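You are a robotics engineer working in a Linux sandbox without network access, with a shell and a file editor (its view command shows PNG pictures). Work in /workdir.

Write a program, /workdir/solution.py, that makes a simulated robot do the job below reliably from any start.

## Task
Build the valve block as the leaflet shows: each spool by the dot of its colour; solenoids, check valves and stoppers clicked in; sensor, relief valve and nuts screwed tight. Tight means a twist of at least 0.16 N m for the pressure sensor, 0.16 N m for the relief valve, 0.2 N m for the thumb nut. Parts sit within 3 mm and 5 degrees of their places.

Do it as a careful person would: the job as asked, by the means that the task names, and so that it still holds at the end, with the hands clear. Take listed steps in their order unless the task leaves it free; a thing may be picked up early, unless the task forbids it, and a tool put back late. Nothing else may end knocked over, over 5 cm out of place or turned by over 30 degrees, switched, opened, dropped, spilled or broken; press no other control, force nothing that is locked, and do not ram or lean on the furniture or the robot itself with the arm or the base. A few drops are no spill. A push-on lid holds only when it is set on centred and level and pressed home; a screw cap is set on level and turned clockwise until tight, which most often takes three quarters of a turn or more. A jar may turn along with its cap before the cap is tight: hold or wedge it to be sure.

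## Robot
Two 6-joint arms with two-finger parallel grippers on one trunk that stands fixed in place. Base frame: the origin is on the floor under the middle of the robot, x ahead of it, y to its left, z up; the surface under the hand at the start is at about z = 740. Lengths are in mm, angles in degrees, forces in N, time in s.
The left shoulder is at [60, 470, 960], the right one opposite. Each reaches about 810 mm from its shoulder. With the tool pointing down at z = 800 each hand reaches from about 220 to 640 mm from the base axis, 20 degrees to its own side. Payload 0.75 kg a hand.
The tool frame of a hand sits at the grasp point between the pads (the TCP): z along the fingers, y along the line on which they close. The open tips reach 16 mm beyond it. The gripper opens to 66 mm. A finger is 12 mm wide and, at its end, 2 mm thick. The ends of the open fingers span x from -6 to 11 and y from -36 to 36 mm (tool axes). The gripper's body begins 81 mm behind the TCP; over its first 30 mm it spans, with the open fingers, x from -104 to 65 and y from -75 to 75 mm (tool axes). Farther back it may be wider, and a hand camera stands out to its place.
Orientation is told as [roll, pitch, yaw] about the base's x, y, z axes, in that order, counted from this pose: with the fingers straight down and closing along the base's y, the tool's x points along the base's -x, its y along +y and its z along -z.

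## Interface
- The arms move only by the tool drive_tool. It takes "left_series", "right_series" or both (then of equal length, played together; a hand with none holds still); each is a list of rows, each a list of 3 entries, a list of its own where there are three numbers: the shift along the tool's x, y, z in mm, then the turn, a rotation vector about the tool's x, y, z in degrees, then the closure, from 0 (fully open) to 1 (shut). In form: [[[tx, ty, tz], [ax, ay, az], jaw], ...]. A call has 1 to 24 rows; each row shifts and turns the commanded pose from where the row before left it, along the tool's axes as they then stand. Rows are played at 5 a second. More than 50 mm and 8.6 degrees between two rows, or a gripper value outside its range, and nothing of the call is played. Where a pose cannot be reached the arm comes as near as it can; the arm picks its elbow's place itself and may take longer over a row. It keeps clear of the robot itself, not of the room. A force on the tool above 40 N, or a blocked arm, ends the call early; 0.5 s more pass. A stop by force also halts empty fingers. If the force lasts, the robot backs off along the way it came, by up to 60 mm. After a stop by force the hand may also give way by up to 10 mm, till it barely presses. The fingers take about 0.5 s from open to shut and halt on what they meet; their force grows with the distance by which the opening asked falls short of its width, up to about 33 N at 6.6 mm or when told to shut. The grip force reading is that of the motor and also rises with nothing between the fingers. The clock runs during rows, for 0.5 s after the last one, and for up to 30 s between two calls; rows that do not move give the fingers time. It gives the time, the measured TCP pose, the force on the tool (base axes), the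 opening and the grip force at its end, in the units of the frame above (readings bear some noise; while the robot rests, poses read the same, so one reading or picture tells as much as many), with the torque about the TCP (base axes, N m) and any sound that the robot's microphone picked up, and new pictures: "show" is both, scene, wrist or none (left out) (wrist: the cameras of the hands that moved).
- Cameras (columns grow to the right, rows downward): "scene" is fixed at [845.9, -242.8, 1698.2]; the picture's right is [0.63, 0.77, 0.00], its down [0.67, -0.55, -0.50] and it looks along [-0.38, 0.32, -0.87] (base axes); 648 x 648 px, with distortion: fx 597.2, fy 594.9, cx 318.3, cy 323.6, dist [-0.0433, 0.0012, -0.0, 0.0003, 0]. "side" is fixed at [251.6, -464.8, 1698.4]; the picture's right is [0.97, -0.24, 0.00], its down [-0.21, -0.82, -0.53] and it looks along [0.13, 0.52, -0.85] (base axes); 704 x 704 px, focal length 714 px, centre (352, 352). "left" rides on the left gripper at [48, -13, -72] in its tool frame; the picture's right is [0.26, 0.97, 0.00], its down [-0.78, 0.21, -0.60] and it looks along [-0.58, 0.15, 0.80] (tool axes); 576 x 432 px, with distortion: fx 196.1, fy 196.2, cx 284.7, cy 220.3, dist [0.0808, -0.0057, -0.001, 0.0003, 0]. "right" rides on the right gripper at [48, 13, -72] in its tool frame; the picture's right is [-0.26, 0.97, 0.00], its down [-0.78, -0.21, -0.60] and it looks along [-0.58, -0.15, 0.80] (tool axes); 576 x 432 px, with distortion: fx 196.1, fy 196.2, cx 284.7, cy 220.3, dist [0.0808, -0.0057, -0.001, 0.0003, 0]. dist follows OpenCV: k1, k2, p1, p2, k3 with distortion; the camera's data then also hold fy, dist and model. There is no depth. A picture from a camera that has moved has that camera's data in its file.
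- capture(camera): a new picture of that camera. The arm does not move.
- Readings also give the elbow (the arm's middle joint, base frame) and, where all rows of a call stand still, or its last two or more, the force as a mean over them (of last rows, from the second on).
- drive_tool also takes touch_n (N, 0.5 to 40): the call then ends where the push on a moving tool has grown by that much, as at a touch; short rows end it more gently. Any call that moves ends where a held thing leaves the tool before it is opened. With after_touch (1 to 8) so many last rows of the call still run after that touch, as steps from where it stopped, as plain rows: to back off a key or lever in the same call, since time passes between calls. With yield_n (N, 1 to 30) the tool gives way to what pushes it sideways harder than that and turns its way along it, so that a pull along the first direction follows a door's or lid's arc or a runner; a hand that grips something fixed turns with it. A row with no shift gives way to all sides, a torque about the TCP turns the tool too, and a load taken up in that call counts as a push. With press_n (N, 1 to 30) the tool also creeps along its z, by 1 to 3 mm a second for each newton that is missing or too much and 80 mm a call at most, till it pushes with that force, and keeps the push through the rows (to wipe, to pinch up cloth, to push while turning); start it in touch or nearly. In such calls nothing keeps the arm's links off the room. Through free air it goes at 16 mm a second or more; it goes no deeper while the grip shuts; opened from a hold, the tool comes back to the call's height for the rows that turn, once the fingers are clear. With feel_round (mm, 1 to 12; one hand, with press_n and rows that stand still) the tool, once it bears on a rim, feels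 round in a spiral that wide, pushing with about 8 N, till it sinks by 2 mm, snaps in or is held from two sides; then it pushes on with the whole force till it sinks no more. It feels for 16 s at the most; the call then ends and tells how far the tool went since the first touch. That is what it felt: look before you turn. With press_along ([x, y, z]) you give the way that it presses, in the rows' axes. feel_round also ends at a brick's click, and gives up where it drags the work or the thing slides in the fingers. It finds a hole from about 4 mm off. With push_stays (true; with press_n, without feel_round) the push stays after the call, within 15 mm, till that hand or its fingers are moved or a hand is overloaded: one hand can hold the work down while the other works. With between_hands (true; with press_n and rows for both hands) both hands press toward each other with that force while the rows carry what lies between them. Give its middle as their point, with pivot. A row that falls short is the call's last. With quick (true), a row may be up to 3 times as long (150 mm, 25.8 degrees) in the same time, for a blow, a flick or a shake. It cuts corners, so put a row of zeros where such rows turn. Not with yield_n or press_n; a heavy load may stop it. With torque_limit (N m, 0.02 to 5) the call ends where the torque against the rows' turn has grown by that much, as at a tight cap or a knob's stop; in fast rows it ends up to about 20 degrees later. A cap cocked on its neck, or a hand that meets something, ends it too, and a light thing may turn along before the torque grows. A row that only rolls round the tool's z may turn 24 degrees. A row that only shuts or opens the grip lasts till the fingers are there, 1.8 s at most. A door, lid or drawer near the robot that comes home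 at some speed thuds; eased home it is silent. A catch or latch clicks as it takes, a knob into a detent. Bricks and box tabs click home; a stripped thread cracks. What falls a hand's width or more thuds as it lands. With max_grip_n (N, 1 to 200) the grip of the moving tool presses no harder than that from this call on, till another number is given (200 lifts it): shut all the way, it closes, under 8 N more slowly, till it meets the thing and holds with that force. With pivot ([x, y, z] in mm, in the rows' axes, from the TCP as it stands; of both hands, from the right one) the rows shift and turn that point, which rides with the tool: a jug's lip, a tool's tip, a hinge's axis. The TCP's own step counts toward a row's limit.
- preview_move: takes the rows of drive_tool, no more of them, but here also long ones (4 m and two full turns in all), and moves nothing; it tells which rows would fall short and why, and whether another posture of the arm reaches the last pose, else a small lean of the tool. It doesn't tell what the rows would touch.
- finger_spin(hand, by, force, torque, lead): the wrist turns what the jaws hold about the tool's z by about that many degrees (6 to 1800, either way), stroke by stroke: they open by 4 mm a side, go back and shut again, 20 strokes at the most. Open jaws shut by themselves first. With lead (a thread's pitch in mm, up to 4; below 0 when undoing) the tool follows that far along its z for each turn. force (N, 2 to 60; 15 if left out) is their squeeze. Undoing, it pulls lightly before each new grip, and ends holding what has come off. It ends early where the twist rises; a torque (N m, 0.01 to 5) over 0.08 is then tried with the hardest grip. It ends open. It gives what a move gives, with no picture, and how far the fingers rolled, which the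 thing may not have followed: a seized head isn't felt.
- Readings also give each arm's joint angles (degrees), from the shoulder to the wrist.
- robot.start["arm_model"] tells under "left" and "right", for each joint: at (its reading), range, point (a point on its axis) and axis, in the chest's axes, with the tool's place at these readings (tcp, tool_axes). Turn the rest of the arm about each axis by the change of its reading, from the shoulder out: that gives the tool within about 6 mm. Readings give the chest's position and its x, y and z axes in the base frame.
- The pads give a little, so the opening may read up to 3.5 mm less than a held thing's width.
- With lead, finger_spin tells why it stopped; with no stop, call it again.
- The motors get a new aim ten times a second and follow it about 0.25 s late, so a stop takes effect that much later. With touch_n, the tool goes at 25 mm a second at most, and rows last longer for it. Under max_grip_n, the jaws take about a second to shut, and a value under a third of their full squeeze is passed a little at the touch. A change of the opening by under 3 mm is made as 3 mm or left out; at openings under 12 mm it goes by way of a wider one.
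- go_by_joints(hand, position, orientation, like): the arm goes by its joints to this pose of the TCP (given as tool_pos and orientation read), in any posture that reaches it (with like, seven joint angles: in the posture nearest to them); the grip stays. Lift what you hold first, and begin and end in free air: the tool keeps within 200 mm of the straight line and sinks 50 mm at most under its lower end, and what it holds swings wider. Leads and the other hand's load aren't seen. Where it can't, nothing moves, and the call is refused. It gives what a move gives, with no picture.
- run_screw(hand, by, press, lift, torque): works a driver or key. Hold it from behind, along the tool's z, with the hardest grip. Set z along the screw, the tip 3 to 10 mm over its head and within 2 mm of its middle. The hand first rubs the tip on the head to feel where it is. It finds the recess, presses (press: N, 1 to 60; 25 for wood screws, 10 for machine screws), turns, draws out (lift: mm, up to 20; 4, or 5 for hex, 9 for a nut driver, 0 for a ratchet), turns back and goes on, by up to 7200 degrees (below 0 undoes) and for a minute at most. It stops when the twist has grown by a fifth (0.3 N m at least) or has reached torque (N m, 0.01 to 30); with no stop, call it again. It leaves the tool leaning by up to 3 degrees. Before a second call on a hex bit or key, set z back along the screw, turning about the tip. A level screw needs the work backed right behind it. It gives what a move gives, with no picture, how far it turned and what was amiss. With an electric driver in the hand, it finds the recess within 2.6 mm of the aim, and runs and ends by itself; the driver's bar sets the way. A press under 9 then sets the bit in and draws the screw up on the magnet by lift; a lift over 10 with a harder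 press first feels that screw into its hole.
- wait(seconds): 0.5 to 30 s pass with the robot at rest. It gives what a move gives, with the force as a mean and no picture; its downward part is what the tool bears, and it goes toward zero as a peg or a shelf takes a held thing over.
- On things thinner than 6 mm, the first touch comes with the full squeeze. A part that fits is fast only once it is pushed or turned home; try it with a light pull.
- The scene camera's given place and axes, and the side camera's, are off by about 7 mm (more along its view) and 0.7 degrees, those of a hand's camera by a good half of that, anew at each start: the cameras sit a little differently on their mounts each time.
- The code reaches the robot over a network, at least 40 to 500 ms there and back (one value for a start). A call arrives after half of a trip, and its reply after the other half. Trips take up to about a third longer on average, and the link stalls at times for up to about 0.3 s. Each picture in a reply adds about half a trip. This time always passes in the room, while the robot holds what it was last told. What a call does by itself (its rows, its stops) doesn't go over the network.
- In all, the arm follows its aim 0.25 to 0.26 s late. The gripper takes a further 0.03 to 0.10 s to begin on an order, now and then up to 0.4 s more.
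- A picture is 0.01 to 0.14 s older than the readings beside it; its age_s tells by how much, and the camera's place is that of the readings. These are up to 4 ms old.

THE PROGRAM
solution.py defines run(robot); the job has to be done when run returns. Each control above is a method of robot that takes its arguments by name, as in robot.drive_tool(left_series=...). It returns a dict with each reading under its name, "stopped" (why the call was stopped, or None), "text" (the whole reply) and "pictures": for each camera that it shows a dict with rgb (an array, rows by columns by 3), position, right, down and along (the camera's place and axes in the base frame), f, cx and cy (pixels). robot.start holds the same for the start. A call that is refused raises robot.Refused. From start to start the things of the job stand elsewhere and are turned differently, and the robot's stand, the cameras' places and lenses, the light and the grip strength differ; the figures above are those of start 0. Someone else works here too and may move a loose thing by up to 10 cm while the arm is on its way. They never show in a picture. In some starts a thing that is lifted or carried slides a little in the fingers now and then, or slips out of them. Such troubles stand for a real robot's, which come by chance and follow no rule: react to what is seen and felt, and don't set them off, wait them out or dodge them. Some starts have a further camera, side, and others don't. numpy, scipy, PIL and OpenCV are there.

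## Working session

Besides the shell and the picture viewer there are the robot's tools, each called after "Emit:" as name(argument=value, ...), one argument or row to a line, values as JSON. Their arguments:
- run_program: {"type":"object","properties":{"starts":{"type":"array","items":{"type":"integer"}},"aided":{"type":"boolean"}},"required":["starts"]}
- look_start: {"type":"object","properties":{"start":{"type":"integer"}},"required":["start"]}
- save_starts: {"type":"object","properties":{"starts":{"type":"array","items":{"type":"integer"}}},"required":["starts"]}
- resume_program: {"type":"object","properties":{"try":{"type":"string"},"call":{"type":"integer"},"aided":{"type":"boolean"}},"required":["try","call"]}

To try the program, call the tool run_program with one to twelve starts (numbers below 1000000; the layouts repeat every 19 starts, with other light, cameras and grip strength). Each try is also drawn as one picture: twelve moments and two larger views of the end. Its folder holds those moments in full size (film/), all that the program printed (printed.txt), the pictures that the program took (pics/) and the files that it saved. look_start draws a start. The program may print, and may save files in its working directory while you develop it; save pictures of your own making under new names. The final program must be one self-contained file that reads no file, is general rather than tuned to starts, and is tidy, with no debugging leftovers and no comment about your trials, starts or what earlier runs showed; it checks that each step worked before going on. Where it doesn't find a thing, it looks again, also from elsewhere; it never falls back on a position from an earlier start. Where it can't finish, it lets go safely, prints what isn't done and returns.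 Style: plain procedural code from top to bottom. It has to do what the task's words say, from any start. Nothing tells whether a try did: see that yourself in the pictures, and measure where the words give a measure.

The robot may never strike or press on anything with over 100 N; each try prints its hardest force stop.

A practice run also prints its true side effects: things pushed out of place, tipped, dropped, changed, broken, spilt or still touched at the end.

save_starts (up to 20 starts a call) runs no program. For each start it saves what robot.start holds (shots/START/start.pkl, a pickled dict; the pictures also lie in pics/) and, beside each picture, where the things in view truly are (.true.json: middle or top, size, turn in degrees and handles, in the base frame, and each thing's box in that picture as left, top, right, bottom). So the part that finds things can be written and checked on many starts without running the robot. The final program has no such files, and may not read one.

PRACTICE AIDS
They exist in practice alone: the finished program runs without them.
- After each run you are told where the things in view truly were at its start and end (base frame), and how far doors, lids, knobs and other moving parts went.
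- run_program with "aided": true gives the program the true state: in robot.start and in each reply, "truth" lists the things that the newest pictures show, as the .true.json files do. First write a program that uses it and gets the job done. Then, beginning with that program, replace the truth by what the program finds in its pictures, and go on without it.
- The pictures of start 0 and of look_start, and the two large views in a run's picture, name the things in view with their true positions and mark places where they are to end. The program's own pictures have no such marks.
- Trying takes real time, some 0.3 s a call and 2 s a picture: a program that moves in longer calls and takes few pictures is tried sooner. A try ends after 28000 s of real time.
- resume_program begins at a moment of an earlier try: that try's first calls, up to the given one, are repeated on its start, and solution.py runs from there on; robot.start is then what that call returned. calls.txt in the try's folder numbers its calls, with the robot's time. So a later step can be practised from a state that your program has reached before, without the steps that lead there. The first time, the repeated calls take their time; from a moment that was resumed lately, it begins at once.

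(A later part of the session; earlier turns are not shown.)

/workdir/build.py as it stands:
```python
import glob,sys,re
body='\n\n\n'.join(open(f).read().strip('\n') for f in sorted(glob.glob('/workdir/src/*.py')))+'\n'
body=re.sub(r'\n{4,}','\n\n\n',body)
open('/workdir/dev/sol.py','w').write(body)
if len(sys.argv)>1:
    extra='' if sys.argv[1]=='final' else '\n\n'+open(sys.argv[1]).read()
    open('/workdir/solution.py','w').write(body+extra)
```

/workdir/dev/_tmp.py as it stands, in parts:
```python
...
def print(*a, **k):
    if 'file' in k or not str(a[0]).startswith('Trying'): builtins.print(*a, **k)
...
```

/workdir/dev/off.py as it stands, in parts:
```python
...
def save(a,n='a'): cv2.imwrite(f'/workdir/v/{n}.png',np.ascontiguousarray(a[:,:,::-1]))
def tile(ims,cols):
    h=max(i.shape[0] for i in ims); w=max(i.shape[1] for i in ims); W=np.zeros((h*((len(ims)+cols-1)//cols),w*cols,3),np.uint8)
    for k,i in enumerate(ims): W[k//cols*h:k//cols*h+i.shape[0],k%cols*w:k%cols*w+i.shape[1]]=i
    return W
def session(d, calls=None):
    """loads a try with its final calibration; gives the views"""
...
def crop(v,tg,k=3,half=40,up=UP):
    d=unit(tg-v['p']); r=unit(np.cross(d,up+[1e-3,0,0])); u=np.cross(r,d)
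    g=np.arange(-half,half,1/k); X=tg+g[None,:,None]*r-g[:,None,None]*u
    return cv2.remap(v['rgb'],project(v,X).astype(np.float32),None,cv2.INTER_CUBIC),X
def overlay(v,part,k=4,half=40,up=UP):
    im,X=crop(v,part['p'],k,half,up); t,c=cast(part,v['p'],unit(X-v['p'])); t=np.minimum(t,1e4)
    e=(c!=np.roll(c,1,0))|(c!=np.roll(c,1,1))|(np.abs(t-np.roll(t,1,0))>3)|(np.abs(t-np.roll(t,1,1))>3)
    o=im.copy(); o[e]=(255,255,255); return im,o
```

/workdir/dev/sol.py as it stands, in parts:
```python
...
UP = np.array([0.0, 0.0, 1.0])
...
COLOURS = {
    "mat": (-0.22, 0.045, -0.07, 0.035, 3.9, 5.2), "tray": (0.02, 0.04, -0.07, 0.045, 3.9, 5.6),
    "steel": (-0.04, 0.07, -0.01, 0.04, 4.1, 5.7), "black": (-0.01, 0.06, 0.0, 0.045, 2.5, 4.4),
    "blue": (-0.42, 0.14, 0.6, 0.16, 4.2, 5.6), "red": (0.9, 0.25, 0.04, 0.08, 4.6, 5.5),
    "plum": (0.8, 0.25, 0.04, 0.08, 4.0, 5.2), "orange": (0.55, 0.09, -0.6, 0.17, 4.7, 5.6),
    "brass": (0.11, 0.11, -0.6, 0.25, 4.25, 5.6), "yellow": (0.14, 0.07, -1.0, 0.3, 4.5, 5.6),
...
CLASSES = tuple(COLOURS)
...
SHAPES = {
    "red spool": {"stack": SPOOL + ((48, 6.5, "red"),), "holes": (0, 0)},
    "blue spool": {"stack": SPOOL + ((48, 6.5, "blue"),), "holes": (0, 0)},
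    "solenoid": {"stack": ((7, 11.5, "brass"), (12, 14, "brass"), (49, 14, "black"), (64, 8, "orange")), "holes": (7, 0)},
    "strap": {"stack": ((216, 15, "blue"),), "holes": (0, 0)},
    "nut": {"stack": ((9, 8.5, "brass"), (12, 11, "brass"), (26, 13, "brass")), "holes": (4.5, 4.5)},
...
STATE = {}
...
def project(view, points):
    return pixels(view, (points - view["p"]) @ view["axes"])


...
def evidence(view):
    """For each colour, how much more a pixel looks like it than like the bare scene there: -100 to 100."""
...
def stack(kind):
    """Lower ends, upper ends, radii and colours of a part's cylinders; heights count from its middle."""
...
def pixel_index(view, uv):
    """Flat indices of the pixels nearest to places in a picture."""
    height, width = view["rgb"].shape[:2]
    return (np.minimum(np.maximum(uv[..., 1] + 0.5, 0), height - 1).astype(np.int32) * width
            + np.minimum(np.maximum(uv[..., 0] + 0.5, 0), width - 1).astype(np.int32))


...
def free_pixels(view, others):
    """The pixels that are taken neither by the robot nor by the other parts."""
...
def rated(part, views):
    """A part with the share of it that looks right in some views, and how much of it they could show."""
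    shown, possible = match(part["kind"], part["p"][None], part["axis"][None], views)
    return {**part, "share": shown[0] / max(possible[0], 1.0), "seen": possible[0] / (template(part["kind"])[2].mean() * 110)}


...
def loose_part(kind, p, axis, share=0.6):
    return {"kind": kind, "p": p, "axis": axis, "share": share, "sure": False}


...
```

```bash
cd /workdir && ls runs/031_start111/pics | head -120 | tr '\n' ' '; cat src/40_parts.py
```

```text
000_left.json 000_left.png 000_right.json 000_right.png 000_scene.json 000_scene.png 000_side.json 000_side.png 006_scene.json 006_scene.png 007_side.json 007_side.png 008_left.json 008_left.png 010_left.json 010_left.png 012_left.json 012_left.png 014_left.json 014_left.png 015_left.json 015_left.png 017_left.json 017_left.png 018_left.json 018_left.png 020_left.json 020_left.png 025_right.json 025_right.png 026_right.json 026_right.png 028_right.json 028_right.png 030_right.json 030_right.png 031_right.json 031_right.png 033_right.json 033_right.png 035_right.json 035_right.png 037_right.json 037_right.png 039_right.json 039_right.png 040_right.json 040_right.png 041_right.json 041_right.png 044_left.json 044_left.png 046_left.json 046_left.png 047_left.json 047_left.png 048_left.json 048_left.png 053_right.json 053_right.png 054_right.json 054_right.png 057_left.json 057_left.png 059_left.json 059_left.png 060_left.json 060_left.png 064_right.json 064_right.png 065_right.json 065_right.png 066_right.json 066_right.png 069_left.json 069_left.png 070_left.json 070_left.png 074_right.json 074_right.png 075_right.json 075_right.png 078_left.json 078_left.png 079_left.json 079_left.png 081_left.json 081_left.png 084_right.json 084_right.png 086_right.json 086_right.png 087_right.json 087_right.png 089_left.json 089_left.png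 091_left.json 091_left.png 094_right.json 094_right.png 095_right.json 095_right.png 097_right.json 097_right.png 099_left.json 099_left.png 100_left.json 100_left.png 101_left.json 101_left.png 105_right.json 105_right.png 106_right.json 106_right.png 107_right.json 107_right.png 110_left.json 110_left.png 111_left.json 111_left.png # ---------------------------------------------------------------- the shape of the parts

def stack(kind):
    """Lower ends, upper ends, radii and colours of a part's cylinders; heights count from its middle."""
    key = ("stack", kind)
    if key not in STATE:
        tops, radii, colours = zip(*SHAPES[kind]["stack"])
        tops = np.array(tops, float)
        STATE[key] = (np.append(0, tops[:-1]) - tops[-1] / 2, tops - tops[-1] / 2, np.array(radii, float),
                      np.array([CLASSES.index(colour) for colour in colours]))
    return STATE[key]


def half_length(kind):
    return SHAPES[kind]["stack"][-1][0] / 2


def frames(kind, p, axis, eye):
    """For parts seen from an eye: axes toward the eye (up for the strap), sideways and along, and the angle of view."""
    toward = unit(eye - p) if kind != "strap" else UP
    along = (toward * axis).sum(-1, keepdims=True)
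    front = unit(toward - along * axis + 1e-7 * cross(axis, np.array([0.3, 0.5, 0.8])))
    return np.stack([front, cross(axis, front), axis + 0 * front], -2), np.degrees(np.arccos(np.clip(along[..., 0], -1, 1)))


def cast_strap(part, origin, directions):
    frame = frames("strap", part["p"], part["axis"], None)[0]
    start, way = (origin - part["p"]) @ frame.T, directions @ frame.T + 1e-9
    distance = (np.linspace(-0.5, 0.5, 7) * STRAP_THICKNESS - start[..., :1]) / way[..., :1]
    side, along = (np.abs(start[..., k, None] + distance * way[..., k, None]) for k in (1, 2))
    solid = np.hypot(np.maximum(side - 4, 0), np.maximum(along - 97, 0)) < 11
    for y, radius in STRAP_HOLES:
        solid &= np.hypot(side, along - y) > radius
    distance = np.where(solid, distance, np.inf).min(-1)
    return distance, CLASSES.index("blue") * np.isfinite(distance)


def cast(part, origin, directions):
    """How far lines run till they meet a part (infinite if they don't), and the colour there (0 if they don't)."""
    if part["kind"] == "strap":
        return cast_strap(part, origin, directions)
    low, high, radii, colours = stack(part["kind"])
    origin = origin - part["p"]
    height, rise = origin @ part["axis"], directions @ part["axis"] + 1e-9
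    start, way = origin - height[..., None] * part["axis"], directions - rise[..., None] * part["axis"]
    speed = (way * way).sum(-1) + 1e-12
    nearest = -(start * way).sum(-1) / speed
    room = (radii ** 2 - ((start + nearest[..., None] * way) ** 2).sum(-1, keepdims=True)) / speed[..., None]
    chord = np.sqrt(np.maximum(room, 0))
    ends = [(end - height[..., None]) / rise[..., None] for end in (low, high)]
    entry = np.maximum(np.minimum(*ends), nearest[..., None] - chord)
    entry[(room <= 0) | (entry > np.minimum(np.maximum(*ends), nearest[..., None] + chord))] = np.inf
    distance, colour = entry.min(-1), colours[entry.argmin(-1)]
    met = np.isfinite(distance)
    gone = np.where(met, distance, 0)
    level, radius = height + gone * rise, np.linalg.norm(start + gone[..., None] * way, axis=-1)
    for end, hole in zip((low[0], high[-1]), SHAPES[part["kind"]]["holes"]):
        colour = np.where((np.abs(level - end) < 0.01) & (radius < hole), CLASSES.index("hole"), colour)
    return distance, colour * met


def rims(kind):
    """Points on the sharp edges of a part, in its own frame, and the edges' directions there."""
    key = ("rims", kind)
    if key not in STATE:
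        points, tangents = [], []
        if kind == "strap":
            circle = ring(20)[:, [2, 0, 1]]
            flat = [circle * radius + UP * y for y, radius in STRAP_HOLES] + [circle * 11 + np.sign(circle.round(6)) * [0, 4, 97]]
            flat += [np.array([(0, 15 * side, z) for z in np.arange(-90, 91, 7.5)]) for side in (1, -1)]
            ways = [cross(np.array([1.0, 0, 0]), circle)] * (len(flat) - 2) + [UP + 0 * flat[-1]] * 2
            points = [line + [x * STRAP_THICKNESS, 0, 0] for line in flat for x in (0.5, -0.5)]
            tangents = [way for way in ways for _ in range(2)]
        else:
            low, high, radii, _ = stack(kind)
            circles = {(round(z, 2), r) for ends in (low, high) for z, r in zip(ends, radii)}
            for z, r in sorted(circles | set(zip((low[0], high[-1]), SHAPES[kind]["holes"]))):
                circle = ring(2 * int(r * 1.2))
                points.append(circle * r + UP * z)
                tangents.append(cross(UP, circle))
        STATE[key] = np.concatenate(points), np.concatenate(tangents)
    return STATE[key]


def hull_points(part):
    return part["p"] + rims(part["kind"])[0] @ frames(part["kind"], part["p"], part["axis"], part["p"] + UP)[0]


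def template(kind):
    """Points spread over the face that a part shows from each angle of view, with their colours and the area of each."""
    key = ("template", kind)
    if key not in STATE:
        part, size, rows = {"kind": kind, "p": np.zeros(3), "axis": UP}, half_length(kind) + 10, []
        spread = (np.arange(2400)[:, None] * [0.7548777, 0.5698403] % 1 * 2 - 1) * [16, size]
        for angle in np.arange(0, 181, 10) if kind != "strap" else [90]:
            toward = about(1, angle) @ UP
            aims = spread @ np.array([[0, 1, 0], cross(toward, np.array([0.0, 1, 0]))])
            if kind == "strap":
                aims = aims[np.isfinite(cast({**part, "axis": np.array([1.0, 0, 0])}, aims[:, ::-1] + UP * 50, -UP)[0])]
                points, colour = aims + [STRAP_THICKNESS / 2, 0, 0], np.full(len(aims), CLASSES.index("blue"))
            else:
                distance, colour = cast(part, toward * 220, unit(aims - toward * 220))
                points = toward * 220 + unit(aims - toward * 220)[colour > 0] * distance[colour > 0, None]
                colour = colour[colour > 0]
            take = np.arange(110) % len(points)
            rows.append((points[take], colour[take], 64 * size * len(points) / len(spread) / len(take)))
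        STATE[key] = [np.array(column * (19 // len(rows))) for column in zip(*rows)]
    return STATE[key]


def part_edges(part, view):
    """Points on a part's outline and on the borders between its colours: place, pixel, normal, colours in and out."""
    frame = frames(part["kind"], part["p"], part["axis"], view["p"])[0]
    away = (view["p"] - part["p"]) @ frame[0]
    points, tangents = ([a] for a in rims(part["kind"]))
    for low, high, radius, _ in zip(*stack(part["kind"])):
        for side in (1, -1) if away > radius and part["kind"] != "strap" else ():
            z = np.arange(low + 1.2, high - 0.5, 2.5)[:, None]
            points.append(np.array([radius / away, side * np.sqrt(1 - (radius / away) ** 2), 0]) * radius + UP * z)
            tangents.append(UP + 0 * z)
    points, tangents = part["p"] + np.concatenate(points) @ frame, np.concatenate(tangents) @ frame
    line = points - view["p"]
    across = unit(cross(line, tangents))
    reach, colour = cast(part, view["p"], unit(line + np.array([-0.15, 0.15, -1.3, 1.3])[:, None, None] * across))
    keep = ((reach[:2].min(0) > np.linalg.norm(line, axis=1) - 1.5) & (colour[0] != colour[1])
            & (colour[:2] == colour[2:]).all(0))
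    hollow = colour[:2] == CLASSES.index("hole")
    flip = np.where(hollow.any(0) & (colour[:2] > 0).all(0), hollow[0], reach[3] < reach[2])
    points, tangents, across, colour, flip = points[keep], tangents[keep], across[keep], colour[:2, keep], flip[keep]
    uv, ahead, beside = project(view, points + 0.1 * np.array([0 * across, tangents, np.where(flip[:, None], -across, across)]))
    normal = unit((ahead - uv)[:, ::-1] * [1, -1])
    normal *= np.sign(((beside - uv) * normal).sum(1, keepdims=True))
    return (points, uv, normal) + tuple(np.where(flip, colour[::-1], colour))


# ---------------------------------------------------------------- finding the parts

def pixel_index(view, uv):
    """Flat indices of the pixels nearest to places in a picture."""
    height, width = view["rgb"].shape[:2]
    return (np.minimum(np.maximum(uv[..., 1] + 0.5, 0), height - 1).astype(np.int32) * width
            + np.minimum(np.maximum(uv[..., 0] + 0.5, 0), width - 1).astype(np.int32))


def part_pixels(view, part):
    points = hull_points(part)
    along = (points - part["p"]) @ part["axis"]
    if part["kind"] == "strap":
        return outline(view, points, 1)
    mask = 0
    for low, high, radius, _ in zip(*stack(part["kind"])):
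        thin = np.linalg.norm(points - part["p"] - along[:, None] * part["axis"], axis=1) < radius + 0.1
        mask = mask | outline(view, points[thin & (along > low - 0.1) & (along < high + 0.1)], 1)
    return mask


def free_pixels(view, others):
    """The pixels that are taken neither by the robot nor by the other parts."""
    taken = view["hidden"].copy()
    taken[[0, -1]] = taken[:, [0, -1]] = 1
    for part in others:
        if in_picture(view, project(view, part["p"]), -150):
            taken |= part_pixels(view, part)
    view["free"] = taken == 0
    return view


def before_fixtures(view, points, index):
    """Tells for points at some pixels whether they lie in front of the table and the fixtures."""
    return ((points - view["p"].astype(np.float32)) ** 2).sum(-1) < (view["depth"].take(index) + 2.0) ** 2


def match(kind, p, axis, views):
    """For many poses of a part: the area that the views show in its colours, and the area that they could show.

    Something unknown may hide it in one view out of three or more.
    """
    points, colours, areas = template(kind)
    shown, possible = [], 0
    for view in views:
        frame, angle = frames(kind, p, axis, view["p"])
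        row = np.round(angle / 10).astype(int)
        world = (p[:, None] + points[row] @ frame).astype(np.float32)
        index = pixel_index(view, project(view, world))
        value = evidence(view).take(colours[row] * view["free"].size + index)
        free = view["free"].take(index) & before_fixtures(view, world, index)
        shiny = (colours == CLASSES.index("steel"))[row]
        weight = free * np.where(shiny, 0.4, 1.0) * areas[row, None]
        shown.append((weight * np.maximum(value, np.where(shiny, -50, -100))).sum(1) / 100)
        possible = possible + (weight * np.where(value == 0, 0.3, 1.0)).sum(1)
    return (np.sum(shown, 0) - 0.8 * np.minimum(np.min(shown, 0), 0) * (len(views) > 2)) / len(views), possible / len(views)


def gap_below(kind, p, axis):
    """How far parts in these poses float above the table and fixtures; negative where they sink into them."""
    if kind == "strap":
        under = p[:, None] + axis[:, None] * np.arange(-100, 101, 8.0)[:, None] - UP * STRAP_THICKNESS / 2
    else:
        low, high, radii, _ = stack(kind)
        down = unit(axis * axis[:, 2:] - UP + [1e-6, 0, 0])
        along = np.linspace(low, high, 3).T
        under = p[:, None, None] + axis[:, None, None] * along[..., None] + down[:, None, None] * radii[:, None, None]
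        under = under.reshape(len(p), -1, 3)
    return (under[..., 2] - height_at(STATE["heights"], under)).min(1)


def oddness(kind, p, axis):
    """How unlikely it is that parts rest in these poses, from 0 up."""
    gap = gap_below(kind, p, axis)
    pocket = (axis[:, 2] > 0.98) & (height_at(STATE["heights"], p) > TABLE_Z + 14)
    gap = np.where(pocket & (gap < 0), np.minimum(gap + 14, 0), gap)
    tilt = np.degrees(np.arccos(np.clip(np.abs(axis[:, 2]), 0, 1)))
    return (np.minimum(np.abs(gap) / 25, 1.5) + np.minimum(np.minimum(tilt, 90 - tilt) / 150, 0.1)
            + 0.05 * (axis[:, 2] < -0.5))


def best_views(views, p, count):
    """The views that show a place best."""
    around, rated = p + np.vstack([ring(4) * 9, UP * 8]), []
    for k, view in enumerate(views):
        uv = project(view, around)
        if in_picture(view, uv, 2).any():
            seen = (in_picture(view, uv, 2) & ~unseen(view, uv) & in_sight(STATE["heights"], around, view["p"])).mean()
            if seen > 0.5:
                rated.append((view["camera"] not in SIDE, np.linalg.norm(view["p"] - p) / view["f"][0] / seen ** 3, k))
    good = [views[k] for _, coarse, k in sorted(rated) if coarse < 3.2][:count]
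    return good[:2] + [view for view in good[2:] if view["camera"] in SIDE]


def climb(kind, p, axis, views, sizes):
    """Random search from the best of some poses of a part. Gives the part with its merit."""
    random, area = np.random.default_rng(0), template(kind)[2].mean() * 110
    turning = 150 / half_length(kind)
    for size in tuple(sizes) + (0,):
        shown, possible = match(kind, p, axis, views)
        merit = shown - 0.5 * area * oddness(kind, p, axis)
        best = np.argsort(-merit)[:3]
        if size:
            p, axis = np.repeat(p[best], 14, 0), np.repeat(axis[best], 14, 0)
            jump = random.normal(size=(2, len(p), 3)) * size * (np.arange(len(p)) % 14 > 0)[:, None]
            jump[:, 1::2, 2] = 0
            jump[1, 1::2] *= np.abs(axis[1::2, 2:]) < 0.99
            p, axis = p + jump[0] * 2.5, unit(axis + jump[1] * np.radians(turning))
    k = best[0]
    return {"kind": kind, "p": p[k], "axis": axis[k], "merit": merit[k], "share": merit[k] / max(possible[k], 0.3 * area)}


def piece_height(kind, colours):
    """How far from a part's middle its piece in some colours lies."""
    low, high, radii, own = stack(kind)
    return np.average((low + high) / 2, weights=(high - low) * radii * np.isin(own, colours))


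def guesses(kind, colours, places):
    """Poses of a part in which its piece in some colours lies at one of some places: the upright ones, and the others."""
    lying = np.vstack([-UP, ring(16), unit(ring(12) + UP * 0.7), unit(ring(10) - UP * 0.35)])
    for axes in (UP[None], lying) if kind != "strap" else (ring(72)[:36],):
        p, axes = (places[:, None] - piece_height(kind, colours) * axes).reshape(-1, 3), np.tile(axes, (len(places), 1))
        if kind == "strap":
            p, axes = (p + axes * np.arange(-60, 61, 15.0)[:, None, None]).reshape(-1, 3), np.tile(axes, (9, 1))
        likely = oddness(kind, p, axes) < 0.26
        if likely.any():
            yield p[likely], axes[likely]


def blobs(view, colours, least, most):
    """Patches of some colours that nothing explains yet: coarseness of the view there, pixel, place on the bench."""
    mask = (evidence(view)[colours].max(0) > 55) & view["free"] & (view["bench"] > 0)
    _, _, stats, middles = cv2.connectedComponentsWithStats(cv2.morphologyEx(mask.astype(np.uint8), cv2.MORPH_OPEN, np.ones((3, 3))))
    if len(stats) < 2:
        return []
    places = on_level(view, middles[1:], TABLE_Z + 18)
    scale = np.linalg.norm(places - view["p"], axis=1) / view["f"][0]
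    area = stats[1:, 4] * scale ** 2
    cut = ~in_picture(view, middles[1:], 15) | unseen(view, middles[1:, None] + ring(6)[:, :2] * 12).any(1)
    return [(scale[k] + 60 / area[k] + cut[k], middles[k + 1], places[k])
            for k in np.nonzero((area > least) & (area < most) & (scale < 2.6) & within_reach(places))[0]]


def explain(kinds, colours, view, pixel, place, views):
    """The parts that could lie behind a patch of colour, the likeliest first."""
    ray = rays(view, pixel)
    places = view["p"] + ray * ((TABLE_Z + np.arange(4, 100, 4.0) - view["p"][2]) / min(ray[2], -0.05))[:, None]
    near = [view] + [other for other in best_views(views, place, 3) if other is not view][:2]
    first = [climb(kind, p, axes, near, (1,)) for kind in kinds for p, axes in guesses(kind, colours, places)]
    best = max(first, key=lambda part: part["merit"], default={"share": 0})
    if best["share"] < 0.03:
        return []
    anchor = best["p"] + best["axis"] * piece_height(best["kind"], colours)
    near, places = best_views(views, anchor, 4) or [view], anchor + np.vstack([0 * UP, np.eye(3) * 5, np.eye(3) * -5])
    second = [best] + [climb(kind, p, axes, near, (1,)) for kind in kinds for p, axes in guesses(kind, colours, places)]
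    top = max(part["merit"] for part in second)
    found = [{**climb(part["kind"], part["p"][None], part["axis"][None], near, (1.5, 1, 0.6, 0.3)), "views": near}
             for part in second if part["merit"] > 0.5 * top]
    return sorted(found, key=lambda part: -part["merit"])


def find_parts(views, known, wanted, doubtful=(), centre=np.zeros(3), reach=np.inf):
    """Finds further parts of the wanted kinds (so many of each) among the unexplained patches near a place."""
    wanted, found, doubtful = dict(wanted), [], list(doubtful)
    for view in views:
        free_pixels(view, known)

    def accept(part):
        wanted[part["kind"]] -= 1
        found.append(part)
        for view in views:
            if in_picture(view, project(view, part["p"]), -150):
                view["free"] &= part_pixels(view, part) == 0
        for other in doubtful:
            if np.linalg.norm(other["p"] - part["p"]) < half_length(part["kind"]) + 80:
                other.update(climb(other["kind"], other["p"][None], other["axis"][None], other["views"], ()))

    for names, least, most in ((("blue",), 900, 1e5), (("orange",), 50, 900), (("blue",), 50, 2000), (("plum", "red"), 50, 1200),
                               (("yellow", "brass"), 50, 1500), (("black",), 170, 2500)):
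        colours, tried = [CLASSES.index(name) for name in names], []
        kinds = [kind for kind in wanted if np.isin(stack(kind)[3], colours).any() and (kind == "strap") == (least > 500)]
        if not any(wanted[kind] > 0 for kind in kinds):
            continue
        seeds = [(view,) + blob for view in views for blob in blobs(view, colours, least, most)
                 if np.linalg.norm(blob[2][:2] - centre[:2]) < reach]
        for view, _, pixel, place in sorted(seeds, key=lambda seed: seed[1]):
            open_kinds = [kind for kind in kinds if wanted[kind] > 0]
            ray = rays(view, pixel)
            again = sum(np.linalg.norm(cross(spot - view["p"], ray)) < 14 for spot in tried)
            if not open_kinds or not view["free"].take(pixel_index(view, pixel)) or again > 1:
                continue
            options = explain(open_kinds, colours, view, pixel, place, views)
            tried.append(options[0]["p"] if options else place)
            if options and options[0]["share"] > 0.45 and len(options[0]["views"]) > 1 and not any(
                    overlap(options[0], other) for other in known + found):
                accept(options[0])
            else:
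                doubtful += options
    for _ in range(len(doubtful)):
        doubtful.sort(key=lambda part: part["merit"] * max(part["share"], 0) * (len(part["views"]) > 1 or 0.6))
        part = doubtful.pop()
        if part["share"] > 0.2 and wanted[part["kind"]] > 0 and not any(overlap(part, other) for other in known + found):
            accept(part)
    return found


def overlap(one, other):
    """Whether the cores of two parts run through each other."""
    cores = [part["p"] + part["axis"] * np.linspace(-1, 1, 25)[:, None] * (half_length(part["kind"]) - 6) for part in (one, other)]
    return np.linalg.norm(cores[0][:, None] - cores[1], axis=2).min() < (16 if "strap" in (one["kind"], other["kind"]) else 8)


def found_edges(part, view, reach):
    """The edges of a part that a view shows: point, pixel found, normal and weight."""
    points, uv, normal, inner, outer = part_edges(part, view)
    offsets = np.arange(-reach - 2, reach + 2.01, 0.5)
    line = uv[:, None] + normal[:, None] * offsets[:, None]
    index, strength = pixel_index(view, line), evidence(view).reshape(len(CLASSES), -1)
    inside = (strength[inner[:, None], index] - strength[outer[:, None], index] * (outer > 0)[:, None]) / 100.0
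    step = ndimage.convolve1d(inside, [-1, -1, -1, -1, 0, 1, 1, 1, 1], axis=1)[:, 4:-4] / 4
    colour = np.sqrt(sample(view["rgb"], line).astype(np.float32))
    slope = np.linalg.norm(ndimage.gaussian_filter1d(colour, 1.2, axis=1, order=1), axis=2)[:, 4:-4]
    value = slope * np.clip(step, 0, 1) * view["free"].ravel()[index][:, 4:-4]
    k = np.clip(value.argmax(1), 1, value.shape[1] - 2)
    a, b, c = (value[np.arange(len(k)), k + d] for d in (-1, 0, 1))
    offset = offsets[k + 4] + np.clip(0.25 * (a - c) / np.minimum(a - 2 * b + c, -1e-6), -0.5, 0.5)
    free = np.take_along_axis(view["free"].ravel()[index], k[:, None] + [1, 4, 7], 1).all(1)
    good = ((b >= np.maximum(a, c)) & (b > 0.05) & free & (points[:, 2] > height_at(STATE["heights"], points) - 0.5)
            & before_fixtures(view, points, index[:, len(offsets) // 2]))
    return points[good], (uv + normal * offset[:, None])[good], normal[good], np.minimum(b[good] / 0.3, 1)


def fit_part(part, views, reaches, prior):
    """Moves a part onto its edges in the views. The prior gives further misses for a set of places and axes."""
    p, axis, steps = part["p"], part["axis"], np.vstack([np.zeros(5), np.eye(5) * 0.01])
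    for reach in reaches:
        scales = [np.linalg.norm(view["p"] - p) / view["f"][0] for view in views]
        edges = [found_edges({**part, "p": p, "axis": axis}, view, np.ceil(max(reach / scale, 1.5)))
                 for view, scale in zip(views, scales)]
        across, x = np.array(square_to(axis)), np.zeros(5)
        for _ in range(3):
            tried = x + steps
            turns = turn(tried[:, 3:] @ across)
            misses = [prior(p + tried[:, :3], turns @ axis)]
            weights = [np.ones(misses[0].shape[1])]
            for view, scale, (points, found, normal, weight) in zip(views, scales, edges):
                moved = p + tried[:, None, :3] + (points - p) @ back(turns)
                misses.append(((project(view, moved) - found) * normal).sum(2) * scale)
                weights.append(weight / (1 + (misses[-1][0] / max(0.25 * reach, 0.5 * scale)) ** 2)
                               * 25 / max(weight.sum(), 25) / (0.2 + 0.6 * scale) ** 2)
            miss, weight = np.hstack(misses), np.concatenate(weights)
            slope = (miss[1:] - miss[0]).T / 0.01
            information = slope.T @ (slope * weight[:, None]) + np.diag([0.02] * 3 + [0.004] * 2)
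            x = x - np.linalg.solve(information, slope.T @ (weight * miss[0]))
        p, axis = p + x[:3], turn(x[3:] @ across) @ axis
    return {**part, "p": p, "axis": axis}


def refine(part, views):
    """The exact pose of a resting part. One that nearly stands or lies level is taken to do so."""
    kind = part["kind"]

    def resting(weight, level):
        def prior(p, axis):
            tilt = np.degrees(axis[:, :2] if abs(axis[0, 2]) > 0.7 else axis[:, 2:])
            gap = gap_below(kind, p[:1], axis[:1]) + p[:, 2] - p[0, 2]
            return np.column_stack([tilt * level, gap * weight * (abs(gap[0]) < 5)])
        return prior

    part = fit_part(part, views, (4, 2.5, 1.5), resting(0.4, 0.03))
    tilt = angle_between(part["axis"], UP)
    if min(tilt, abs(tilt - 90), 180 - tilt) < min(110 / half_length(kind), 8):
        part = fit_part(part, views, (1.5,), resting(4.0, 2.0))
    return rated(part, views)


def rated(part, views):
    """A part with the share of it that looks right in some views, and how much of it they could show."""
    shown, possible = match(part["kind"], part["p"][None], part["axis"][None], views)
    return {**part, "share": shown[0] / max(possible[0], 1.0), "seen": possible[0] / (template(part["kind"])[2].mean() * 110)}
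```

```bash
cd /workdir && cat dev/off.py; cat mk.py; ls dev; cat src/35_bench.py
```

```text
import os; os.environ['OPENBLAS_NUM_THREADS']='1'
import sys,pickle,time,json,glob; sys.path.insert(0,'/workdir/dev')
from sol import *; import sol
from rec import load, rgb
np.set_printoptions(precision=2,suppress=True,linewidth=170)
class Fake:
    def __init__(s,st): s.start=st
def shot(s):
    d=pickle.load(open(f'/workdir/shots/{s}/start.pkl','rb')); begin(Fake(d)); return d
def truth(s):
    seen={}
    for f in glob.glob(f'/workdir/shots/{s}/pics/*.true.json'):
        for t in json.load(open(f))['things']: seen[(t['name'],tuple(t['centre']))]=t
    return list(seen.values())
def pic(p): return dict(p,rgb=rgb(p))
def save(a,n='a'): cv2.imwrite(f'/workdir/v/{n}.png',np.ascontiguousarray(a[:,:,::-1]))
def tile(ims,cols):
    h=max(i.shape[0] for i in ims); w=max(i.shape[1] for i in ims); W=np.zeros((h*((len(ims)+cols-1)//cols),w*cols,3),np.uint8)
    for k,i in enumerate(ims): W[k//cols*h:k//cols*h+i.shape[0],k%cols*w:k%cols*w+i.shape[1]]=i
    return W
def session(d, calls=None):
    """loads a try with its final calibration; gives the views"""
    L=load(d); A,S=pickle.load(open(d+'/cal.pkl','rb')); STATE.clear(); ARM.update(A); STATE.update(S)
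    for k in [k for k in STATE if isinstance(k,tuple)]: del STATE[k]
    for a in ARM.values(): a['calibrated']=True; a['barred']=[]
    V=[]
    for e in L:
        take_readings(e['rep'])
        if calls is not None and e['n'] not in calls: continue
        for c,p in e['rep']['pictures'].items():
            v=make_view(pic(p),c); v['n']=e['n']; v['note']=e['note']; v['truth']=e['rep'].get('truth'); V.append(v)
    return V,L
NAMES={'shift solenoid':'solenoid','oil strainer':'strainer','port stopper':'stopper','thumb nut':'nut','pressure sensor':'sensor','retaining strap':'strap'}
def truth_parts(L):
    seen={}
    for e in L:
        for t in e['rep'].get('truth') or []: seen[(t['name'],tuple(t['centre']))]=t
    return list(seen.values())
def to_mine(T):
    """truth entries in the calibrated frame"""
    B=STATE['fixture']['block']; B0=np.array([round((B[0]-45)/50)*50+45,round(B[1]/50)*50,797.])
    return [dict(t,kind=NAMES.get(t['name'],t['name']),p=on_fixture('block',np.array(t['centre'])-B0)) for t in T]
def crop(v,tg,k=3,half=40,up=UP):
    d=unit(tg-v['p']); r=unit(np.cross(d,up+[1e-3,0,0])); u=np.cross(r,d)
    g=np.arange(-half,half,1/k); X=tg+g[None,:,None]*r-g[:,None,None]*u
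    return cv2.remap(v['rgb'],project(v,X).astype(np.float32),None,cv2.INTER_CUBIC),X
def overlay(v,part,k=4,half=40,up=UP):
    im,X=crop(v,part['p'],k,half,up); t,c=cast(part,v['p'],unit(X-v['p'])); t=np.minimum(t,1e4)
    e=(c!=np.roll(c,1,0))|(c!=np.roll(c,1,1))|(np.abs(t-np.roll(t,1,0))>3)|(np.abs(t-np.roll(t,1,1))>3)
    o=im.copy(); o[e]=(255,255,255); return im,o
import sys,subprocess
open('/workdir/dev/_tmp.py','w').write(''.join(open('/workdir/dev/'+f).read()+'\n' for f in ['devbase.py','trace.py',sys.argv[1]]))
subprocess.run(['python3','build.py','dev/_tmp.py'])
__pycache__
_tmp.py
cam.py
devbase.py
e0.py
e1.py
e2.py
e3.py
e30.py
e4.py
e5.py
e6.py
e7.py
e8.py
e9.py
kin.py
off.py
rec.py
sol.py
trace.py
x.py
# ---------------------------------------------------------------- colours and the bench

def bench_grid(step):
    block = STATE["fixture"]["block"]
    xs, ys = np.arange(block[0] - 320, block[0] + 480, step), np.arange(block[1] - 800, block[1] + 800, step)
    return np.stack(np.meshgrid(xs, ys, [TABLE_Z], indexing="ij"), -1)[:, :, 0]


def balance_colours(views):
    """Finds each camera's colour gains from the mat round the block."""
    grid = bench_grid(12).reshape(-1, 3)
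    grid = grid[(np.abs(grid[:, :2] - STATE["fixture"]["block"][:2]) < [200, 550]).all(1)]
    for camera in {view["camera"] for view in views}:
        seen = []
        for view in views:
            if view["camera"] == camera:
                uv = project(view, grid)
                seen.append(sample(view["rgb"], uv[in_picture(view, uv, 2) & ~unseen(view, uv)]) + 1.0)
        seen = np.concatenate(seen + [MAT_RGB[None]])
        green = seen[:, 1] / np.maximum(seen[:, 0], 0.9 * seen[:, 2]) * (seen[:, 1] > 50)
        STATE["gain"][camera] = MAT_RGB / np.median(seen[green >= np.percentile(green, 95) - 0.07], 0)


def likelihoods(view):
    """Log likelihood of each pixel under each colour."""
    if "colour table" not in STATE:
        red, blue, level = np.meshgrid(np.arange(80) * 0.03 - 0.9, np.arange(90) * 0.03 - 1.6, np.arange(32) * 0.1 + 2.5,
                                       indexing="ij")
        STATE["colour table"] = np.array([
            10 * (-np.log(su * sw * (high - low)) - 4 * np.log(1 + (((red - u) / su) ** 2 + ((blue - w) / sw) ** 2) / 6)
                  - 3 * np.log(1 + ((level - np.clip(level, low, high)) / 0.2) ** 2)).ravel()
            for u, su, w, sw, low, high in COLOURS.values()]).round().astype(np.int16)
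        STATE["colour table"][CLASSES.index("hole")] = STATE["colour table"][-2:].max(0)
    smooth = cv2.GaussianBlur(view["rgb"].astype(np.float32), (0, 0), 0.6)
    r, g, b = cv2.split(cv2.log(smooth * STATE["gain"][view["camera"]].astype(np.float32) + 10))
    code = ((np.clip((r - g + 0.915) / 0.03, 0, 79).astype(np.int32) * 90 + np.clip((b - g + 1.615) / 0.03, 0, 89).astype(np.int32)) * 32
            + np.clip((np.maximum(np.maximum(r, g), b) - 2.45) / 0.1, 0, 31).astype(np.int32))
    return STATE["colour table"].take(code, 1)


def box_points(pose, half):
    edge = np.linspace(-1, 1, 7)
    rim = np.array([(x, y, 0) for x in edge for y in edge if max(abs(x), abs(y)) == 1]) * np.append(half, 0)
    top = pose[:3] + rim @ about(2, pose[3]).T
    return np.vstack([top, top * [1, 1, 0] + UP * TABLE_Z])


def leaflet_points(pose, local):
    return np.append(pose[..., :2], pose[..., :1] * 0 + TABLE_Z, -1)[..., None, :] + local @ back(about(2, pose[..., 2]))


def fixture_depth(view):
    """How far each pixel's line of sight runs till it meets the table or a fixture."""
    height, width = view["rgb"].shape[:2]
    ways = rays(view, np.stack(np.meshgrid(np.arange(0.5, width, 2), np.arange(0.5, height, 2)), -1)).astype(np.float32)
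    depth = (TABLE_Z - view["p"][2]) / np.minimum(ways[..., 2], -0.01)
    for pose, half, _ in fixed_boxes():
        covered, frame = outline(view, box_points(pose, half), 3)[::2, ::2] > 0, about(2, pose[3])
        sides = np.array([[-half[0], -half[1], -200], [half[0], half[1], 0]]) - (view["p"] - pose[:3]) @ frame
        meets = sides[:, None] / (ways[covered] @ frame + 1e-9)
        entry = meets.min(0).max(1)
        depth[covered] = np.where((entry > 0) & (entry < meets.max(0).min(1)), np.minimum(depth[covered], entry), depth[covered])
    return cv2.resize(depth.astype(np.float32), (width, height), interpolation=0)


def evidence(view):
    """For each colour, how much more a pixel looks like it than like the bare scene there: -100 to 100."""
    if "evidence" not in view:
        like = likelihoods(view)
        coarse = np.stack(np.meshgrid(*(np.arange(0, size, 4.0) + 1.5 for size in like.shape[:0:-1])), -1)
        spot = on_level(view, coarse, TABLE_Z)[..., :2]
        low, high = STATE["bench"]
        bench = cv2.resize(((spot > low) & (spot < high)).all(-1).astype(np.uint8), like.shape[:0:-1], interpolation=0)
        if "leaflet" in STATE:
            profile = ((0, 0), (LEAFLET_LEAN / 2, LEAFLET_HEIGHT / 2), (LEAFLET_LEAN, LEAFLET_HEIGHT), (LEAFLET_DEPTH, 0))
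            corners = np.array([(x, y * LEAFLET_HALF, z) for y in np.linspace(-1, 1, 7) for x, z in profile])
            bench[outline(view, leaflet_points(STATE["leaflet"], corners), 4) > 0] = 0
        front = on_fixture("block", [(x, y, z) for y in (-85, -30, 30, 85) for x, z in ((-48, -15), (-48, -45), (-64, -45))])
        ground = {"tray": 1 - bench, "steel": 1 - bench, "black": 1 - bench, "red": 0 * bench, "blue": 0 * bench}
        for pose, half, colour in fixed_boxes():
            covered = outline(view, box_points(pose, half), 2)
            for name in {"tray": ("tray",), "steel": ("steel", "black", "tray"), "black": ("black",)}[colour]:
                ground[name] = ground[name] | covered
        for y in BORE_Y:
            covered = outline(view, on_fixture("block", ring(8) * 6 + [DOT_X, y, 0]), 2)
            ground["red"], ground["blue"] = ground["red"] | covered, ground["blue"] | covered
        bare = np.maximum(like[0], -40)
        for name, covered in ground.items():
            bare = np.where(covered, np.maximum(bare, like[CLASSES.index(name)]), bare)
        rival = np.maximum(like.max(0) - 25, bare)
        view["evidence"] = np.clip(3 * (like - rival), -100, 100).astype(np.int8)
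        black = view["evidence"][CLASSES.index("black")]
        black[(black < 0) & ((view["rgb"] * STATE["gain"][view["camera"]]).max(2) < MIRRORED_MAT)] = 0
        view["depth"] = fixture_depth(view)
        view["bench"] = bench & ~outline(view, front, 2) if view["p"][0] < front[:, 0].max() else bench
    return view["evidence"]


def mat_pixels(view):
    """1 where a pixel looks like the mat, -1 where it doesn't, 0 where the robot hides it."""
    like = likelihoods(view)
    return np.where(view["hidden"], 0, np.sign(like[0] - like[1:].max(0))).astype(np.float32)


def find_bench(views):
    """Finds the mat's extent, the cells where it was seen bare, and the leaflet's stand."""
    grid, mats = bench_grid(6), [mat_pixels(view) for view in views]
    votes = np.array([sample(mat, project(view, grid)) * (rays(view, project(view, grid))[..., 2] < -0.35)
                      for view, mat in zip(views, mats)])
    bare = (votes > 0.5).sum(0) > 0.3 * (votes < -0.5).sum(0)
    labels, _ = ndimage.label(ndimage.binary_opening(bare, np.ones((4, 4))))
    mat = labels == np.bincount(labels[labels > 0]).argmax()
    rows, columns = (np.nonzero(mat.sum(k) > 0.2 * mat.sum(k).max())[0] for k in (1, 0))
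    block = STATE["fixture"]["block"]
    STATE["bench"] = (np.maximum(grid[rows[0], columns[0], :2], block[:2] + BENCH_LOW),
                      np.minimum(grid[rows[-1], columns[-1], :2], block[:2] + BENCH_HIGH))

    across = np.linspace(-1, 1, 9) * (LEAFLET_HALF - 6)
    card = np.array([(h * LEAFLET_LEAN, y, h * LEAFLET_HEIGHT) for h in (0.02, 0.1, 0.5, 0.95) for y in across])
    round_it = np.array([(x, y, 0) for x in (-6, -25) for y in across]
                        + [(x, side * (LEAFLET_HALF + y), 0) for x in (3, 20) for y in (6, 20) for side in (1, -1)])
    sign = np.append(-np.ones(len(card)), np.ones(len(round_it)))

    def score(poses):
        points = leaflet_points(poses, np.vstack([card, round_it]))
        return sum(sample(mat, project(view, points)) @ sign for view, mat in zip(views, mats))

    poses = np.stack(np.meshgrid(block[0] + np.arange(110, 380, 22), block[1] + np.arange(-300, 301, 50), np.arange(-24, 25, 8)), -1)
    poses = poses.reshape(-1, 3)
    random = np.random.default_rng(0)
    for size in (1, 1, 0.5, 0.5, 0.25, 0.15):
        poses = poses[np.argsort(-score(poses))[:6]]
        poses = np.vstack([poses, (poses + random.normal(size=(25, 6, 3)) * [10, 25, 4] * size).reshape(-1, 3)])
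    STATE["leaflet"] = poses[score(poses).argmax()]
    STATE["heights"] = height_map()
```

```bash
cd /workdir && python3 build.py >/dev/null; ls runs/031_start111/ runs/030_start111; cat > t87.py <<'E'
import sys; sys.path.insert(0,'dev')
from off import *
V,L=session('runs/031_start111',[35,36,43,44,38,39])
print([ (v['n'],v['camera']) for v in V], STATE['gain'])
part=loose_part('red spool',np.array([456.5,52,764.]),UP)
ims=[]
for v in V:
    free_pixels(v,[]); r=rated(part,[v]); print(v['n'],r['share'],r['seen'])
    im,o=overlay(v,part,3,40); 
    ev=evidence(v); _,X=crop(v,part['p'],3,40); idx=pixel_index(v,project(v,X))
    cols=stack('red spool')[3]
    ims+=[im,o]
print([CLASSES[c] for c in cols], SHAPES['red spool'], COLOURS)
save(tile(ims,6),'a')
E
python3 t87.py
```

```text
runs/030_start111:
calls.txt
film
film.png
pics
printed.txt
solution.py

runs/031_start111/:
cal.pkl
calls.txt
film
film.png
log.pkl
log.txt
my
pics
printed.txt
solution.py
[(35, 'right'), (36, 'right'), (38, 'left'), (39, 'left'), (43, 'right'), (44, 'right')] {'scene': array([0.68, 0.67, 0.71]), 'left': array([0.73, 0.71, 0.76]), 'side': array([0.68, 0.68, 0.72]), 'right': array([0.77, 0.76, 0.79])}
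35 -0.046165762974438404 0.571196400868756
36 0.3028191489361701 0.6544709897610923
38 0.5348351648351646 0.6335836177474405
39 0.37742021276595733 0.6544709897610923
43 -0.061844135802469134 0.5734086255041889
44 0.2202684563758389 0.6483788395904438
['steel', 'steel', 'steel', 'steel', 'red'] {'stack': ((9, 8, 'steel'), (16, 4.5, 'steel'), (26, 8, 'steel'), (34, 4.5, 'steel'), (48, 6.5, 'red')), 'holes': (0, 0)} {'mat': (-0.22, 0.045, -0.07, 0.035, 3.9, 5.2), 'tray': (0.02, 0.04, -0.07, 0.045, 3.9, 5.6), 'steel': (-0.04, 0.07, -0.01, 0.04, 4.1, 5.7), 'black': (-0.01, 0.06, 0.0, 0.045, 2.5, 4.4), 'blue': (-0.42, 0.14, 0.6, 0.16, 4.2, 5.6), 'red': (0.9, 0.25, 0.04, 0.08, 4.6, 5.5), 'plum': (0.8, 0.25, 0.04, 0.08, 4.0, 5.2), 'orange': (0.55, 0.09, -0.6, 0.17, 4.7, 5.6), 'brass': (0.11, 0.11, -0.6, 0.25, 4.25, 5.6), 'yellow': (0.14, 0.07, -1.0, 0.3, 4.5, 5.6), 'hole': (0.6, 0.5, -0.3, 0.35, 2.5, 4.1), 'dark plum': (1.05, 0.3, 0.04, 0.08, 3.0, 4.2)}
```

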